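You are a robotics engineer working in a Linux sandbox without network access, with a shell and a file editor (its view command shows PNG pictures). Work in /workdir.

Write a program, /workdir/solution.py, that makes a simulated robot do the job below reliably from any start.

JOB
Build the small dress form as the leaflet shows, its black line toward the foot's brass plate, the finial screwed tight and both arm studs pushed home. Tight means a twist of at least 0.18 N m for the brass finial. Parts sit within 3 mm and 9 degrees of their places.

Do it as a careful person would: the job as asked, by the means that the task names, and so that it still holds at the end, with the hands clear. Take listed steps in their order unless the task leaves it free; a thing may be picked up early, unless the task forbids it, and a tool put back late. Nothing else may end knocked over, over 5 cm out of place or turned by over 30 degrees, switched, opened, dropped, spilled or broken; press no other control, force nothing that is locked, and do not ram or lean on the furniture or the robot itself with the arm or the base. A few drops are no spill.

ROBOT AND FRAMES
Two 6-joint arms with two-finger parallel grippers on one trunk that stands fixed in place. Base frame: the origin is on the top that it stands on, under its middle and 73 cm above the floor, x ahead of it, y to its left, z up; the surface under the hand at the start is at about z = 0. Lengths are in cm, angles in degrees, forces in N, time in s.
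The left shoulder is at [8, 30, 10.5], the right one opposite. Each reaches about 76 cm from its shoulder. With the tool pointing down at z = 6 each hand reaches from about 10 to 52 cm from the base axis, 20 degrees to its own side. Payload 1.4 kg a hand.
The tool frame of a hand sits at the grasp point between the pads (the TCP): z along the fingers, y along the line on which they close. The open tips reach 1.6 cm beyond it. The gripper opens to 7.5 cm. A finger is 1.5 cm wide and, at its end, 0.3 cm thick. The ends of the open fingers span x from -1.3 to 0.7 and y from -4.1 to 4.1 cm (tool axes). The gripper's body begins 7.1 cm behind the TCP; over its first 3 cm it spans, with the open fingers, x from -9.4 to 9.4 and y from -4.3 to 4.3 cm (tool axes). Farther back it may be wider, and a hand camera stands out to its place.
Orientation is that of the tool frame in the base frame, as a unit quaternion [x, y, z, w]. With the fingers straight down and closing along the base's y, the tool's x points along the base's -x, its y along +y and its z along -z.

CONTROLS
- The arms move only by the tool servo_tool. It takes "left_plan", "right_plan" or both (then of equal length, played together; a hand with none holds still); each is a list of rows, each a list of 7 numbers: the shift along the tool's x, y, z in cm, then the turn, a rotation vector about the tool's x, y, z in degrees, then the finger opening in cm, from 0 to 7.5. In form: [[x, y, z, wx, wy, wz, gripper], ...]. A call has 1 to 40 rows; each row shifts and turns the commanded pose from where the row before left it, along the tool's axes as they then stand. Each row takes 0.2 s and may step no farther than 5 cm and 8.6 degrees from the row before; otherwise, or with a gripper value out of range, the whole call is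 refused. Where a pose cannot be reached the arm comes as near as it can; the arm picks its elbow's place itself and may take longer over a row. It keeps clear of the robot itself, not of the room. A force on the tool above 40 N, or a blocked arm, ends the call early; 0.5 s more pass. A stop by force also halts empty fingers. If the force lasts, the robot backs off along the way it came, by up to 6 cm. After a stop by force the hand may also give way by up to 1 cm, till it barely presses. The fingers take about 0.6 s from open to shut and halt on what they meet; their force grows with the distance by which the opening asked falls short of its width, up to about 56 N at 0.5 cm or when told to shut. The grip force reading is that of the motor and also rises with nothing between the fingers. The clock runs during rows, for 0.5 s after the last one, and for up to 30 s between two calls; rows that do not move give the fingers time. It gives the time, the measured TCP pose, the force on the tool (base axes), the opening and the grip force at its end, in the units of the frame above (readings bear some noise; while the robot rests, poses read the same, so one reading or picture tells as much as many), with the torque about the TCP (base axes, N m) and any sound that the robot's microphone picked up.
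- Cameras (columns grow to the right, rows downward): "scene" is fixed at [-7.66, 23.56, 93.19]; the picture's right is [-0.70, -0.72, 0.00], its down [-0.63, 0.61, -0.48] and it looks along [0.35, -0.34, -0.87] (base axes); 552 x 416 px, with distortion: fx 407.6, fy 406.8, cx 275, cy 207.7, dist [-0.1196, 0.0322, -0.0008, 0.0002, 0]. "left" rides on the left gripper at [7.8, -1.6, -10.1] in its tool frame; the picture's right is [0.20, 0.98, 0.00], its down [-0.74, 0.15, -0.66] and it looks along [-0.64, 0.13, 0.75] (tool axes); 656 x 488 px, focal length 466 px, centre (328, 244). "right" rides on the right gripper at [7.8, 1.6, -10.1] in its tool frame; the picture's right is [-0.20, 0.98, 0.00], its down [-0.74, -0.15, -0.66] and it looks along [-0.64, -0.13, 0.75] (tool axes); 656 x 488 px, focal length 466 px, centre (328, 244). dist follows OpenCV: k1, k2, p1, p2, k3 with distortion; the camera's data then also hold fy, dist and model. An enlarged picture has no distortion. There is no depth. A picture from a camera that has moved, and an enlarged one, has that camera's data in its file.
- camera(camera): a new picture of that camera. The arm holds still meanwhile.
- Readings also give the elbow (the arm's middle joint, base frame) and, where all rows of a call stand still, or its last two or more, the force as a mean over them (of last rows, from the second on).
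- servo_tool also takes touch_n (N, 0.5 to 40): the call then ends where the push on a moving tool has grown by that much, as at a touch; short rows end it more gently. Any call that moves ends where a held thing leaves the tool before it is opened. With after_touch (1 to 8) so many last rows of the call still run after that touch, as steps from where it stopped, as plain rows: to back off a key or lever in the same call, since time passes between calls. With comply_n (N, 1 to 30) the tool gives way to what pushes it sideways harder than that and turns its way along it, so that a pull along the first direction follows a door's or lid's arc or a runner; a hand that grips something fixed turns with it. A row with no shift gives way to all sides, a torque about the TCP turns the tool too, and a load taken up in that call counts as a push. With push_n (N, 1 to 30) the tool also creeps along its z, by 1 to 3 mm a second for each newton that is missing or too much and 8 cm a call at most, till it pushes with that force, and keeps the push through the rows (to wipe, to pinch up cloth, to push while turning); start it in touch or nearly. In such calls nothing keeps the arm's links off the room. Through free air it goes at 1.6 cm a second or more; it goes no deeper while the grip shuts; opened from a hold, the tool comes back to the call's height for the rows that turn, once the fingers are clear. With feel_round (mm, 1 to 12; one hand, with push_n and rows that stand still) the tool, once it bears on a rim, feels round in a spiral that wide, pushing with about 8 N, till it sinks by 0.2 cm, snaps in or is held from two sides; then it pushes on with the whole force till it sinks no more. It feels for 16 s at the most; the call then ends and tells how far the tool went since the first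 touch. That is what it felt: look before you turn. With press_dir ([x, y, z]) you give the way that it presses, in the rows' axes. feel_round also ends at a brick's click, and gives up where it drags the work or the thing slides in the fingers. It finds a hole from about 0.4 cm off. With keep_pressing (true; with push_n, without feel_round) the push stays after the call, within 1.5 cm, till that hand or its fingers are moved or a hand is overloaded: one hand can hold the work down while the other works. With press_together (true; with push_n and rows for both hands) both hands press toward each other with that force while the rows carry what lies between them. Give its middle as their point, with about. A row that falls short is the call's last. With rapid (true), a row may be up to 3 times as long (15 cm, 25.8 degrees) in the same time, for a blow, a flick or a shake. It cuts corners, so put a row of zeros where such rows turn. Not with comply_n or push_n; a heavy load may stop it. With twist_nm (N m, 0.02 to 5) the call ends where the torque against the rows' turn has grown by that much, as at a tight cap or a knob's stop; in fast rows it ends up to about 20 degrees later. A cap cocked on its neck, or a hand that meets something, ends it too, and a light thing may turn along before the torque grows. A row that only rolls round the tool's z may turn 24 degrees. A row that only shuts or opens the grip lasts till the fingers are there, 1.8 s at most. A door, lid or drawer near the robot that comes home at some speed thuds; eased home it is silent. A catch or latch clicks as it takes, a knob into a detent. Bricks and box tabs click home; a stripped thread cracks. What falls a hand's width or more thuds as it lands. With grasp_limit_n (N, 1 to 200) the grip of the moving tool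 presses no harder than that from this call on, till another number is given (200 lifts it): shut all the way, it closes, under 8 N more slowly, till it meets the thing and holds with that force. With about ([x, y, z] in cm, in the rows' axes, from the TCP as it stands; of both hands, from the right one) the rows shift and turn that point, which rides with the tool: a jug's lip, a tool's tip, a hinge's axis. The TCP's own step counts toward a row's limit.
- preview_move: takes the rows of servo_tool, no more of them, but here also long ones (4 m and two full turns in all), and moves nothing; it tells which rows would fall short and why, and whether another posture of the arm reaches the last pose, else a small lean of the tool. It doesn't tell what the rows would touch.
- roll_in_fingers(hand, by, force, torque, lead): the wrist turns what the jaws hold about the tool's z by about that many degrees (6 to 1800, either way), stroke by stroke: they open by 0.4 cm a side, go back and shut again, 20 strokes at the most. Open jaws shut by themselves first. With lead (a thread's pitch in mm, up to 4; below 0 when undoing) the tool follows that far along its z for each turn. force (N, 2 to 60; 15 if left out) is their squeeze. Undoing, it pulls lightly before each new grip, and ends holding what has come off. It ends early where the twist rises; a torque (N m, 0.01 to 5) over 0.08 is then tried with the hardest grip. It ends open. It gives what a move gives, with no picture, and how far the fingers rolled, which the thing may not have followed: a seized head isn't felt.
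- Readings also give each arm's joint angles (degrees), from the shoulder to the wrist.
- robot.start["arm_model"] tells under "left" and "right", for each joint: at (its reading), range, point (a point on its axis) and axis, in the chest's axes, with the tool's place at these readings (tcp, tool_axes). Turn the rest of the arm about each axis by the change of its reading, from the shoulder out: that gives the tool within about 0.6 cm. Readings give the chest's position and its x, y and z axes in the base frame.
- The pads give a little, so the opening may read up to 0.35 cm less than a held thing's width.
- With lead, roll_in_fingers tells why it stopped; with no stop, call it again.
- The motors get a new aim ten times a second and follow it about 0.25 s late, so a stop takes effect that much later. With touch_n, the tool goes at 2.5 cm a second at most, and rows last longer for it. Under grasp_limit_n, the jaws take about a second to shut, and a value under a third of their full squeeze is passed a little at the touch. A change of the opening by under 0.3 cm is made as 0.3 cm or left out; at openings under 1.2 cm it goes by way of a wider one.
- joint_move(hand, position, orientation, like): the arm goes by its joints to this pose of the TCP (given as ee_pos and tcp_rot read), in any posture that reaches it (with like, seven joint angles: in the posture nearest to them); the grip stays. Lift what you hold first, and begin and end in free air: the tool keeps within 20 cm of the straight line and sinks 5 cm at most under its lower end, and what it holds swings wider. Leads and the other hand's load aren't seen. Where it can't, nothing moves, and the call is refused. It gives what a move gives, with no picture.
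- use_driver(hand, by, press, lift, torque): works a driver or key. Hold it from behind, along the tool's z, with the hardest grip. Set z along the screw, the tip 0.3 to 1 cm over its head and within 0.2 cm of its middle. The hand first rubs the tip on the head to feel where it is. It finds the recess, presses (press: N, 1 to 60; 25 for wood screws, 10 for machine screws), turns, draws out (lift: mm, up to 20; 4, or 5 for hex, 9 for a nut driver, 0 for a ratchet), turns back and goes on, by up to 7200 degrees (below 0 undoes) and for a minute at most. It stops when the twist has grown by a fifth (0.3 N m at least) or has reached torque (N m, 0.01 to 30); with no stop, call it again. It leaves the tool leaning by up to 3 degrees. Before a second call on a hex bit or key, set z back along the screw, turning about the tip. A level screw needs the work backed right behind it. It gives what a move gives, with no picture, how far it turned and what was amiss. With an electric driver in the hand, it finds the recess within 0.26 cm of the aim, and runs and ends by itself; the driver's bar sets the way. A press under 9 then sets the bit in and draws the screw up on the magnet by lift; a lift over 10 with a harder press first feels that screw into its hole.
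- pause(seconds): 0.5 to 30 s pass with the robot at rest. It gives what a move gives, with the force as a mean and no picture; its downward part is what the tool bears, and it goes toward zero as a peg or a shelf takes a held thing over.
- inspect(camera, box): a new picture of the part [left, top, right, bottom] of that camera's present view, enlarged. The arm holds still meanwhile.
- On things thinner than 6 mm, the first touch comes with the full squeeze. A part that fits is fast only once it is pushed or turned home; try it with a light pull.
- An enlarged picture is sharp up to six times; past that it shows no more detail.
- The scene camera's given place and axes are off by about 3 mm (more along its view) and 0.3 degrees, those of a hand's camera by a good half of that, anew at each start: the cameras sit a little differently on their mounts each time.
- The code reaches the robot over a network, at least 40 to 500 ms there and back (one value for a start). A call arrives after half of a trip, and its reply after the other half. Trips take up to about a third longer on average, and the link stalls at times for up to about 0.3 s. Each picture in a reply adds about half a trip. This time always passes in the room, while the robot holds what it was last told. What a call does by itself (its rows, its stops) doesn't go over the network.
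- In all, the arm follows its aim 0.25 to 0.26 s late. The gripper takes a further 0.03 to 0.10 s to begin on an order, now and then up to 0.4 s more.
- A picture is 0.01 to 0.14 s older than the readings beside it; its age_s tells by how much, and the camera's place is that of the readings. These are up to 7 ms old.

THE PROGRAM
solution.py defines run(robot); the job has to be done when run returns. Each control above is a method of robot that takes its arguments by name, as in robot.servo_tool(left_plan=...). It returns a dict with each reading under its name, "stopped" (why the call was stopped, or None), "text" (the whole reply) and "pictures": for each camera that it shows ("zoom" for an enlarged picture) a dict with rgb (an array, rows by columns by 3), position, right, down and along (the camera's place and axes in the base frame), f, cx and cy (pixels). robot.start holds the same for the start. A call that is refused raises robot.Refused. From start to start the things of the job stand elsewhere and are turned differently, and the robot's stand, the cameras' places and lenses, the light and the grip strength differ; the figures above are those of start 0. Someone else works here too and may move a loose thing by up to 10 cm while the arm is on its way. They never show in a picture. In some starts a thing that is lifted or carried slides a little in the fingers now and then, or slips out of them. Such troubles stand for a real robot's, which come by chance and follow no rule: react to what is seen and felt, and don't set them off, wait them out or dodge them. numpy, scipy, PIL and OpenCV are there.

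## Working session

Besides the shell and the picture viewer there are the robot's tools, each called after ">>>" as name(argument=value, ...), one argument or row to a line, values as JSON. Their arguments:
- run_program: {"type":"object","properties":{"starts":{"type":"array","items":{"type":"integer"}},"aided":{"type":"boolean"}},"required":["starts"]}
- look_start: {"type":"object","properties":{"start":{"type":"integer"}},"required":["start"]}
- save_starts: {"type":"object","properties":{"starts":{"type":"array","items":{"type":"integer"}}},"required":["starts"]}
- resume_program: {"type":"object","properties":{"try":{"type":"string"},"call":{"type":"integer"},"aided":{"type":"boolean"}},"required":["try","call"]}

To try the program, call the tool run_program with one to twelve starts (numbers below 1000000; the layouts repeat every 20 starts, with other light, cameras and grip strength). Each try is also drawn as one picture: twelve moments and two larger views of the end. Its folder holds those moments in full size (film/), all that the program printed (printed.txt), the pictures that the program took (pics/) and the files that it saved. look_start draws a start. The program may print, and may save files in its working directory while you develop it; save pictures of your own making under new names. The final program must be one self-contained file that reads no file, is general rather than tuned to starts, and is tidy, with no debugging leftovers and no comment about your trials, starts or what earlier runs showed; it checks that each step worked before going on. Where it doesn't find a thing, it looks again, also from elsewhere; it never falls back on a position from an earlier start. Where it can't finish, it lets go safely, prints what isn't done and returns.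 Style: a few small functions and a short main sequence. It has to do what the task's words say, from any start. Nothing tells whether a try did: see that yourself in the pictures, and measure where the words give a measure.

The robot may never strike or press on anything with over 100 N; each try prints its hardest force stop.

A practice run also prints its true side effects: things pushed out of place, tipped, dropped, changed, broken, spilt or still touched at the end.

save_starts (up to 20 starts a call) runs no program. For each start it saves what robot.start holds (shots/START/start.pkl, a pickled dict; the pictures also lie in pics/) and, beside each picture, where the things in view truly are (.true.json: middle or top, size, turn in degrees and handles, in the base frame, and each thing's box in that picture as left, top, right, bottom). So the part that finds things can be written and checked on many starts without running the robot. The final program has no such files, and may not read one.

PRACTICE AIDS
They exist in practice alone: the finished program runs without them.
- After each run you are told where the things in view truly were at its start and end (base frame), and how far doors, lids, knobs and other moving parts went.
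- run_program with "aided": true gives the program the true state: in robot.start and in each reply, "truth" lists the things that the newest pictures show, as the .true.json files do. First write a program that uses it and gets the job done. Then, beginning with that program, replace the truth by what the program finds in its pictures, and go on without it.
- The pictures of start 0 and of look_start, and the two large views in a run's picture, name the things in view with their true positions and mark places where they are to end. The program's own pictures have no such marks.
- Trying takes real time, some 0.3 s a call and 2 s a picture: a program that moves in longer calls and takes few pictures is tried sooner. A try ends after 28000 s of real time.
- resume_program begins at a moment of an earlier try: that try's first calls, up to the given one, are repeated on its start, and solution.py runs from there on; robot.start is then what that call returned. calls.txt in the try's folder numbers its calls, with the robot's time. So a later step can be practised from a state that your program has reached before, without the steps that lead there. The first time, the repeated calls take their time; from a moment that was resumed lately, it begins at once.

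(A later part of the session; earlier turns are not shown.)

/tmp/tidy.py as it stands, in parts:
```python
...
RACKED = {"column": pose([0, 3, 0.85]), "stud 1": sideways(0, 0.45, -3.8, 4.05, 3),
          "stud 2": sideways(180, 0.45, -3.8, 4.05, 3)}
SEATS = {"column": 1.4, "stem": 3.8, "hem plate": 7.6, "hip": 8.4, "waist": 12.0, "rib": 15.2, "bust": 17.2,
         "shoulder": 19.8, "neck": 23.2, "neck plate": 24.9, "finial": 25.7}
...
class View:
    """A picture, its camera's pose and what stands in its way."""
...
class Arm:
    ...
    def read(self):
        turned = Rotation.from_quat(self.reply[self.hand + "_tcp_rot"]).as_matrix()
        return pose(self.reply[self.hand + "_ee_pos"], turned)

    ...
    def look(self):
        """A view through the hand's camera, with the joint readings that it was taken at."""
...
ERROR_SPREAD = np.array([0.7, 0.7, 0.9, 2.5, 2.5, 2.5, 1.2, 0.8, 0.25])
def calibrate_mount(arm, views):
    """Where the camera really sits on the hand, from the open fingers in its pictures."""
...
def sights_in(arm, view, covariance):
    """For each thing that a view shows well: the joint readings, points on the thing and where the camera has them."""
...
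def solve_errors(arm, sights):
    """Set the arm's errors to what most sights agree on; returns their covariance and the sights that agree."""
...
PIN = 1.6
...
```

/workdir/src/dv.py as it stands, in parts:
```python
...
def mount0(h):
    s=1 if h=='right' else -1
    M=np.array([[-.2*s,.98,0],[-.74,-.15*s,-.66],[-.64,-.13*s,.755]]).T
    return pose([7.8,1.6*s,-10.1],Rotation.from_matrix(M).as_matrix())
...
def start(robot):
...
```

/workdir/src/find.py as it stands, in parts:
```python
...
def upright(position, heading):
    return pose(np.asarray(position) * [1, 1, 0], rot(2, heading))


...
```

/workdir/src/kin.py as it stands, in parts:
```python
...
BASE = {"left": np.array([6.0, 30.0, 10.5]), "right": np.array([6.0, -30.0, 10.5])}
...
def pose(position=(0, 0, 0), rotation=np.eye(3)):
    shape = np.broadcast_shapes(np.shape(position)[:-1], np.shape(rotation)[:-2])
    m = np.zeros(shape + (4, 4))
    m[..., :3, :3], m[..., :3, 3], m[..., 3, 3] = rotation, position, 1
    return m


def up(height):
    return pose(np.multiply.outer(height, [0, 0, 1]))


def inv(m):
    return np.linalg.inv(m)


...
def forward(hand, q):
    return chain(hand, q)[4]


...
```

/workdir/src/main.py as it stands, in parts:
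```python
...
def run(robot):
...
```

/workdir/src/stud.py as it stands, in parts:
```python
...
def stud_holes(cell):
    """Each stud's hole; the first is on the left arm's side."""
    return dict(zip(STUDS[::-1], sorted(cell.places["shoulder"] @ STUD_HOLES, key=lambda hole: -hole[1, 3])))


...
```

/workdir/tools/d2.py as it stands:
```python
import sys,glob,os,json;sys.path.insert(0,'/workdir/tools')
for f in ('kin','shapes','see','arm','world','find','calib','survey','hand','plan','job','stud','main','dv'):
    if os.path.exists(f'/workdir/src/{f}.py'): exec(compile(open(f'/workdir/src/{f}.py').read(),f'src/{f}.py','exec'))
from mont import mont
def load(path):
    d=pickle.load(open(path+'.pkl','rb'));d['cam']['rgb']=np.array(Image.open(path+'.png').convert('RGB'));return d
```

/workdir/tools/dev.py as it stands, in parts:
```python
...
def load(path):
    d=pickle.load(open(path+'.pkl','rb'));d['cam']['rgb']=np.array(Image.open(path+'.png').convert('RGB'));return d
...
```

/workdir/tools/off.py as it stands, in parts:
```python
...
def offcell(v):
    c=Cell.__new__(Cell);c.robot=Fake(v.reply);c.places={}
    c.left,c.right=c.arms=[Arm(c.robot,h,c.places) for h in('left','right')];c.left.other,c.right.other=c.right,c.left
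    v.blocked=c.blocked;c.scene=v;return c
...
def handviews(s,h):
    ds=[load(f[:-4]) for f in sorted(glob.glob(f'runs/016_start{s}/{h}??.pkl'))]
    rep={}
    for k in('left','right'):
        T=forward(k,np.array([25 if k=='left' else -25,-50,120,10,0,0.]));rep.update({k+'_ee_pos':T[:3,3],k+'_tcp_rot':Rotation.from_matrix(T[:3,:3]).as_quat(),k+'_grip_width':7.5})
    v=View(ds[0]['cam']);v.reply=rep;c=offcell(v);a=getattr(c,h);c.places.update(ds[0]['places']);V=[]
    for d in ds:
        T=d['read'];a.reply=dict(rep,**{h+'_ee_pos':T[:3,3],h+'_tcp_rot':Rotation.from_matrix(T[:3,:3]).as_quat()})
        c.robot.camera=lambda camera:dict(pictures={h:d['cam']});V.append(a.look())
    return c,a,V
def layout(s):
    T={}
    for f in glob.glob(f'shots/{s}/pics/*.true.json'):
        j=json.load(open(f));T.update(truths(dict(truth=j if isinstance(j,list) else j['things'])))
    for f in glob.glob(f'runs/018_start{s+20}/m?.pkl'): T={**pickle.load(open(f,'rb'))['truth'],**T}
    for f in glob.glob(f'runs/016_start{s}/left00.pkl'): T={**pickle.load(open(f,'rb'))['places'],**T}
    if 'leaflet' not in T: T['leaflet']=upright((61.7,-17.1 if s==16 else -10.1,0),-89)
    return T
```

```bash
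cd /workdir && cat > tools/rec.py <<'E'
# rebuild calibration and views from the pictures of a tidy run
exec(open('/workdir/tools/off.py').read())
def recpic(run,n):
    f=glob.glob(f'/workdir/runs/{run}/pics/{n:03}_*.json')[0];j=json.load(open(f));j={k:np.array(v) if isinstance(v,list) else v for k,v in j.items()}
    j['rgb']=np.array(Image.open(f[:-4]+'png').convert('RGB'));return f.split('_')[-1][:-5],j
def recnums(run,kinds=('left','right')):
    return sorted(int(os.path.basename(f).split('_')[0]) for f in glob.glob(f'/workdir/runs/{run}/pics/*.json') if f.split('_')[-1][:-5] in kinds)
def recview(c,run,n,width=7.5):
    h,j=recpic(run,n);a=getattr(c,h);T=View(j).camera@inv(mount0(h) if a.given_mount is None else a.given_mount)
    rep=dict(a.reply,**{h+'_ee_pos':T[:3,3],h+'_tcp_rot':Rotation.from_matrix(T[:3,:3]).as_quat(),h+'_grip_width':width})
    a.reply=rep;c.robot.camera=lambda camera:dict(pictures={h:j});return a,a.look()
def given(s,h):
    r=pickle.load(open(f'/workdir/shots/{s%20}/start.pkl','rb'));return inv(pose(r[h+'_ee_pos'],Rotation.from_quat(r[h+'_tcp_rot']).as_matrix()))@View(r['pictures'][h]).camera
def recell(run,cache=True):
    s=int(run.split('start')[1]);rep={}
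    for k in('left','right'):
        T=forward(k,np.array([25 if k=='left' else -25,-50,120,10,0,0.]));rep.update({k+'_ee_pos':T[:3,3],k+'_tcp_rot':Rotation.from_matrix(T[:3,:3]).as_quat(),k+'_grip_width':7.5})
    v=View(recpic(run,1)[1]);v.reply=rep;c=offcell(v);c.places.update(layout(s%20));c.places.update({n:c.places['holder']@a for n,a in RACKED.items()})
    c.fallen=set();c.twists=[];c.holder_place=c.places['holder']
    c.top=cv2.convexHull(np.array([p[:2,3] for p in c.places.values()]+[b[:2] for b in BASE.values()],'f4'))
    f=f'/workdir/runs/{run}/cal.pkl'
    if cache and os.path.exists(f):
        for a,d in zip(c.arms,pickle.load(open(f,'rb'))): a.__dict__.update(d)
        return c
    for a in c.arms:
        a.given_mount=a.mount=given(s,a.hand);N=[n for n in recnums(run,(a.hand,)) if n>0]
        other=[n for n in recnums(run,(a.other.hand,)) if n>N[0]];N=[n for n in N if n<(other[0] if a.hand=='left' else N[0]+50)][:14]
        calibrate_mount(a,[recview(c,run,N[0])[1]]);V=[];S=[];cov=np.diag(ERROR_SPREAD**2)
        for n in N[1:]:
            V.append(recview(c,run,n)[1])
            if len(V)==2: calibrate_mount(a,V)
            S+=sights_in(a,V[-1],cov);cov,ag=solve_errors(a,S)
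            if len(ag)>=14 and len({tuple(x[0]) for x in ag})>=7: break
        a.doubt=0;a.reply=rep;print(run,a.hand,N,len(S),len(ag),a.errors)
    pickle.dump([{k:getattr(a,k) for k in('errors','mount','given_mount','doubt')} for a in c.arms],open(f,'wb'));return c
def build(c,x,y,h,studs=()):
    foot=upright((x,y,0),h);c.places.update({'foot':foot,**{n:foot@up(z) for n,z in SEATS.items()}})
    for n in studs: c.places[n]=stud_holes(c)[n]@up(-PIN)
FEET={240:(27.1,-.5,-102),241:(19.6,1.9,104),243:(19.8,1.5,102),244:(28.6,-1.9,-73),245:(25.5,2.5,81),246:(20.1,2.6,-92),247:(19.1,3.9,91),248:(28.3,-2,103),250:(33.4,16.3,122),251:(20.6,-1.3,-101)}
E
cat > /tmp/c1.py <<'E'
import sys
exec(open('/workdir/tools/rec.py').read())
os.chdir('/tmp')
def dev_log(*a,**k): pass
for s in sys.argv[1:]:
    t=time.time();recell(f'066_start{s}');N=recnums(f'066_start{s}');print(s,[b for a,b in zip(N,N[1:]) if b-a>=85],round(time.time()-t))
E
sed -i "s#glob.glob(f'shots/#glob.glob(f'/workdir/shots/#; s#glob.glob(f'runs/#glob.glob(f'/workdir/runs/#g" tools/off.py
(timeout 250 python3 -u /tmp/c1.py 240 241 243 244 245 > /tmp/s1.txt 2>&1 &); timeout 250 python3 -u /tmp/c1.py 246 247 248 250 251; sleep 3; cat /tmp/s1.txt
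```

```text
066_start246 left [61, 65, 69, 73, 76, 80, 84, 87] 32 32 [-0.38  0.07  0.03  0.89 -0.22  4.04  0.39 -0.23 -0.04]
066_start246 right [93, 97, 101, 104, 108, 112, 115, 119] 35 35 [-0.55  0.44  0.21 -0.38 -3.12 -1.86  0.26 -0.49  0.01]
246 [1871, 2011, 2144, 2279, 2586] 34
066_start247 left [103, 107, 110, 114, 117, 121, 124, 127] 26 26 [-0.13  0.07  0.05 -1.07  0.92  1.75 -0.39  0.02 -0.06]
066_start247 right [133, 136, 140, 143, 147, 150, 154, 157] 28 28 [ 0.04  0.85  0.21  2.59 -0.26  0.15  1.4   0.14  0.05]
247 [103, 2142, 2279, 2501] 26
066_start248 left [98, 102, 105, 109, 112, 116, 119, 122] 28 28 [-0.01  0.31 -0.27  1.2   0.81  2.01  0.41  0.06 -0.08]
066_start248 right [128, 131, 135, 139, 142, 145, 149, 152, 168, 172] 25 25 [ 0.1   0.19 -0.    0.35  0.73  2.75  0.47 -0.08  0.06]
248 [98, 1899, 2183] 25
066_start250 left [108, 112, 116, 119, 122, 126, 129, 133] 24 24 [ 0.23 -0.2   0.09 -0.48  1.95 -3.81  0.07  0.59 -0.12]
066_start250 right [138, 142, 146, 149, 152, 156, 159, 162] 34 34 [ 0.36  0.14  0.7  -0.92  1.03 -2.97  0.17 -0.09  0.16]
250 [108, 2280, 2575, 2712] 31
066_start251 left [102, 105, 109, 113, 116, 120, 123, 127] 24 24 [ 0.31  0.42  0.87  4.24  0.51  3.17  2.3  -0.06 -0.11]
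066_start251 right [132, 136, 139, 143, 146, 149, 153, 156, 163] 38 38 [-0.94  0.66  0.19  1.91 -4.61  2.15  1.03 -0.74  0.13]
251 [102, 2019, 2396] 21
066_start240 left [113, 117, 120, 124, 127, 130, 134, 137] 34 34 [-0.03  0.34 -0.62 -0.13 -2.17 -1.77 -0.46 -0.08 -0.11]
066_start240 right [143, 149, 152, 156, 159, 162, 166, 169, 183, 188] 24 24 [ 0.47 -0.02  0.37  2.18  0.21 -0.5   1.17 -0.04 -0.06]
240 [113, 2049, 2318] 29
066_start241 left [61, 66, 70, 76, 80, 83, 87, 91] 23 23 [ 0.21  0.34  0.19  0.51  1.07 -2.25  0.41  0.4   0.01]
066_start241 right [97, 101, 105, 109, 112, 116, 119, 123] 31 31 [-0.01  0.7  -0.56 -0.53 -0.38 -2.96 -0.2   0.09  0.11]
241 [1951, 2174] 27
066_start243 left [97, 101, 104, 108, 111, 115, 118, 122] 23 23 [ 0.04 -0.14  0.25  0.2   0.68  0.17  0.35  0.1   0.05]
066_start243 right [127, 131, 134, 137, 141, 144, 147, 151, 166, 169] 26 26 [-0.19  0.22 -0.31 -0.89  0.43 -0.52 -0.49  0.18 -0.  ]
243 [97, 2335, 2569] 26
066_start244 left [104, 108, 112, 115, 118, 122, 125, 129] 30 30 [-0.02  0.1   0.42 -0.23  0.15  3.05  0.06 -0.12 -0.02]
066_start244 right [134, 138, 142, 145, 148, 152, 155, 158, 174, 179] 23 23 [ 1.01  0.03  0.26  3.08  3.56 -0.04  1.41  0.42 -0.03]
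244 [104, 2069, 2370] 25
066_start245 left [115, 118, 122, 126, 129, 132, 136, 139] 26 26 [ 0.    0.16  0.2   1.44  0.78  0.08  0.58  0.17 -0.01]
066_start245 right [145, 148, 152, 156, 159, 162, 166, 169] 23 23 [-0.13  0.58  0.    0.74 -0.55  1.91  0.71 -0.19  0.01]
245 [115, 2062, 2364] 22
```

```bash
cd /workdir && sed -n 1,60p src/shapes.py; sed -n 86,160p src/shapes.py; sed -n 112,122p src/find.py
```

```text
# ---------------------------------------------------------------- shapes

SLICES = ("hem plate", "hip", "waist", "rib", "bust", "shoulder")
LINED = SLICES[1:]
ROUND = ("stem", "neck", "neck plate", "finial")
LOOSE = (*SLICES, *ROUND)
STUDS = ("stud 1", "stud 2")
SQUARE, OVAL = 200, 2.33
SLOT, BORE = (0.75, 0.55, SQUARE), (0.9, 0.9, 2)
# The body of the form: height, half length, depth to the front (the black line, at -y) and to the back.
BODY = [(0, 4.26, 2.6, 3.0), (1.5, 4.36, 2.7, 3.1), (2.7, 4.23, 2.66, 2.94), (3.6, 4.0, 2.6, 2.7),
        (5.2, 3.33, 2.29, 2.15), (6.0, 3.0, 2.0, 1.95), (6.8, 3.12, 2.18, 2.05), (7.8, 3.33, 2.37, 2.15),
        (8.8, 3.6, 2.68, 2.33), (9.6, 3.75, 2.95, 2.42), (10.1, 3.86, 3.28, 2.45), (10.6, 3.97, 3.1, 2.42),
        (11.4, 4.2, 2.7, 2.4), (13.0, 4.64, 2.03, 2.22), (13.9, 4.43, 1.66, 1.85), (14.4, 3.34, 1.5, 1.6),
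        (14.8, 1.68, 1.4, 1.4)]


def ring(z, a, b, power, back=None):
    angle = np.linspace(0, 2 * np.pi, 48, endpoint=False)
    x, y = np.cos(angle), np.sin(angle)
    radius = (np.abs(x)**power + np.abs(y)**power)**(-1 / power)
    return np.c_[a * radius * x, np.where(y > 0, back or b, b) * radius * y, np.full(48, z)]


def solid(rings, hole=None):
    """Rings of points from bottom to top, closed at the ends or by a hole down their middle."""
    ends = [ring(r[0, 2], *hole) if hole else ring(0, 0.001, 0.001, 2) + r.mean(0) for r in (rings[-1], rings[0])]
    return np.array([*rings, *ends])


def box(x, y, a, b, low, high, *hole):
    return solid([ring(z, a, b, SQUARE) for z in (low, high)], *hole)[:, 6::12] + [x, y, 0]


def turned(profile, *hole):
    return solid([ring(z, radius, radius, 2) for z, radius in profile], *hole)


def section(low, high, ends=9.0):
    """The slice of the body between two heights, cut flat at its ends."""
    return solid([ring(z - low, a, front, OVAL, back).clip([-ends, -9, -9], [ends, 9, 9])
                  for z, a, front, back in BODY if low <= z <= high], SLOT)


class Mesh:
    """Triangles, and the edges that can show in a picture with the normals of the faces beside them."""

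    def __init__(self, solids):
        self.count = min(200 + 200 * len(solids), 1500)
        triangles, edges = [], []
        for a in solids:
            b, d = np.roll(a, -1, 1), np.roll(a, -1, 0)
            c = np.roll(b, -1, 0)
            normal = np.cross(c - a, d - b)
            normal /= np.linalg.norm(normal, axis=-1, keepdims=True) + 1e-12
            triangles += [np.stack(corners, 2).reshape(-1, 3, 3) for corners in ((a, b, c), (a, c, d))]
            edges += [np.stack([a, end, normal, np.roll(normal, 1, k)], 2).reshape(-1, 4, 3)
                      for k, end in enumerate((b, d))]

def sideways(heading, out, y, z, droop=0):
    return pose([0, y, 0], rot(2, heading)) @ pose([out, 0, z], rot(1, 90 + droop))


# Where things sit: the stud holes in the shoulder, the parts in the holder and the parts on the foot.
STUD_HOLES = [sideways(heading, 4, 0, 1.28) for heading in (0, 180)]
RACKED = {"column": pose([0, 3, 0.85]), "stud 1": sideways(0, 0.45, -3.8, 4.05, 3),
          "stud 2": sideways(180, 0.45, -3.8, 4.05, 3)}
SEATS = {"column": 1.4, "stem": 3.8, "hem plate": 7.6, "hip": 8.4, "waist": 12.0, "rib": 15.2, "bust": 17.2,
         "shoulder": 19.8, "neck": 23.2, "neck plate": 24.9, "finial": 25.7}
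HOLE = turned([(0, 0.4), (0.01, 0.4)])
SHAPES = {
    "foot": [turned([(0, 6.75), (1.1, 6.75), (1.4, 5.9)]), box(0, 0, 1.7, 1.5, 1.4, 3.35, SLOT),
             box(0, -4.0, 2.2, 1.0, 1.4, 1.44)],
    "holder": [box(0, 0, 5.02, 6, 0, 0.74), box(0, 3, 1.7, 1.5, 0.8, 2.8, SLOT), box(0, -3.8, 2, 1, 0.8, 5)],
    "column": [box(0, 0, 0.7, 0.5, 0, 2), turned([(2, 1.4), (2.4, 1.4)]), box(0, 0, 0.7, 0.5, 2.4, 24),
               turned([(24, 0.3), (25.1, 0.3), (25.3, 0.17)])],
    "stem": [turned([(0, 1.65), (0.58, 1.65), (0.83, 1.4), (1.5, 1.67), (1.9, 1.67), (3, 1.34), (3.27, 1.65),
                     (3.8, 1.65)], BORE)],
    "hem plate": [solid([ring(z, 4.34, 2.86, OVAL) for z in (0, 0.8)], SLOT)],
    "hip": [section(0, 3.6)],
    "waist": [section(3.6, 6.8)],
    "rib": [section(6.8, 8.8)],
    "bust": [section(8.8, 11.4, 4)],
    "shoulder": [section(11.4, 14.8, 4), *(apply(hole, HOLE) for hole in STUD_HOLES)],
    "hole": [HOLE],
    "neck": [turned([(0, 1.45), (1.7, 1.36)], BORE)],
    "neck plate": [turned([(0, 1.73), (0.8, 1.73)], BORE)],
    "finial": [turned([(0, 1.23), (0.28, 1.23), (0.66, 0.82), (0.69, 0.8), (0.71, 0.8), (0.74, 0.82), (1.27, 1.3),
                       (1.33, 1.32), (2.05, 1.32), (2.11, 1.3), (2.3, 1.13), (2.7, 0.34)])],
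    "stud": [turned([(1.6, 1.04), (2.4, 1.03), (2.62, 0.98), (2.75, 0.85), (2.8, 0.65)]),
             turned([(0, 0.26), (0.15, 0.35), (1.6, 0.35)])],
}
SHAPES["leaflet"] = [box(0, 15.25, 21, 15.25, -0.3, 0) @ rot(0, 60).T + [0, -9.6, 0.15]]
SHAPES["stud 1"] = SHAPES["stud 2"] = SHAPES["stud"]
SHAPES["column end"] = [*SHAPES["column"][:2], box(0, 0, 0.7, 0.5, 2.4, 5)]
MESHES = {name: Mesh(solids) for name, solids in SHAPES.items()}


def finger_solids(opening):
    levels = ((-7.1, 0.67, -7.3, 2.65), (-4.78, 0.73, -5.17, 2.11), (-1.35, 0.74, -2.72, 0.67),
              (0.27, 0.67, -1.59, 0.43), (1.49, 0.63, -0.45, 0.25))
    rings = [np.repeat([(front, thick, z), (back, min(thick, 0.3), z), (back, 0, z), (front, 0, z)], 12, 0)
             for z, front, back, thick in levels]
    finger = solid(rings)[:, 6::12] + [0, opening / 2, 0]
    return [finger, finger[:, ::-1] * [1, -1, 1]]


def joined(places):
    """One mesh for several things; slices that are stacked make one solid, as their seams do not show."""
    solids = [apply(place, part) for name, place in places.items() for part in SHAPES[name][name in LINED:]]
    body = [apply(places[name], SHAPES[name][0]) for name in LINED if name in places]
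    if body:
        solids.append(np.vstack([*(rings[:-3] for rings in body[:-1]), body[-1][:-1], body[0][-1:]]))
    return Mesh(solids)


def near_sight_lines(eye, points, middles, radii):
    """For each ball and point, whether the ball meets the line from the eye to the point."""
    length = np.linalg.norm(points - eye, axis=1)
    along = (middles - eye) @ (points - eye).T / length
    spare = np.square(radii) - ((middles - eye)**2).sum(1)
    return (along - along.clip(0, length))**2 - along**2 < spare[:, None]


def behind_things(places, eye, points, skip):
    hidden = np.zeros(len(points), bool)
    for name, place in places.items():
        corners = MESHES[name].edges[:, 0]
        middle = apply(place, (corners.min(0) + corners.max(0)) / 2)
        near = near_sight_lines(eye, points, middle, np.linalg.norm(np.ptp(corners, axis=0)) / 2)[0]
        if name not in skip and near.any():
            hidden[near] |= MESHES[name].hides(apply(inv(place), eye)[0], apply(inv(place), points[near]))
    return hidden
        if all(np.linalg.norm(middle - before) > size + radius for before, size in found):
            found.append((np.array(middle), radius))
    return found


def tint_miss(view, name, place):
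    """How far the colour inside a thing's outline is from what it should be, in spreads."""
    points = visible_outline(view, MESHES[name], place, (name,))[0]
    colour = np.median(sample(view.rgb, view.project(0.8 * points + 0.2 * points.mean(0))), 0)
    return np.linalg.norm((tint(colour) - table_tint(view) - TINTS[name]) / TINT_SPREAD)
```

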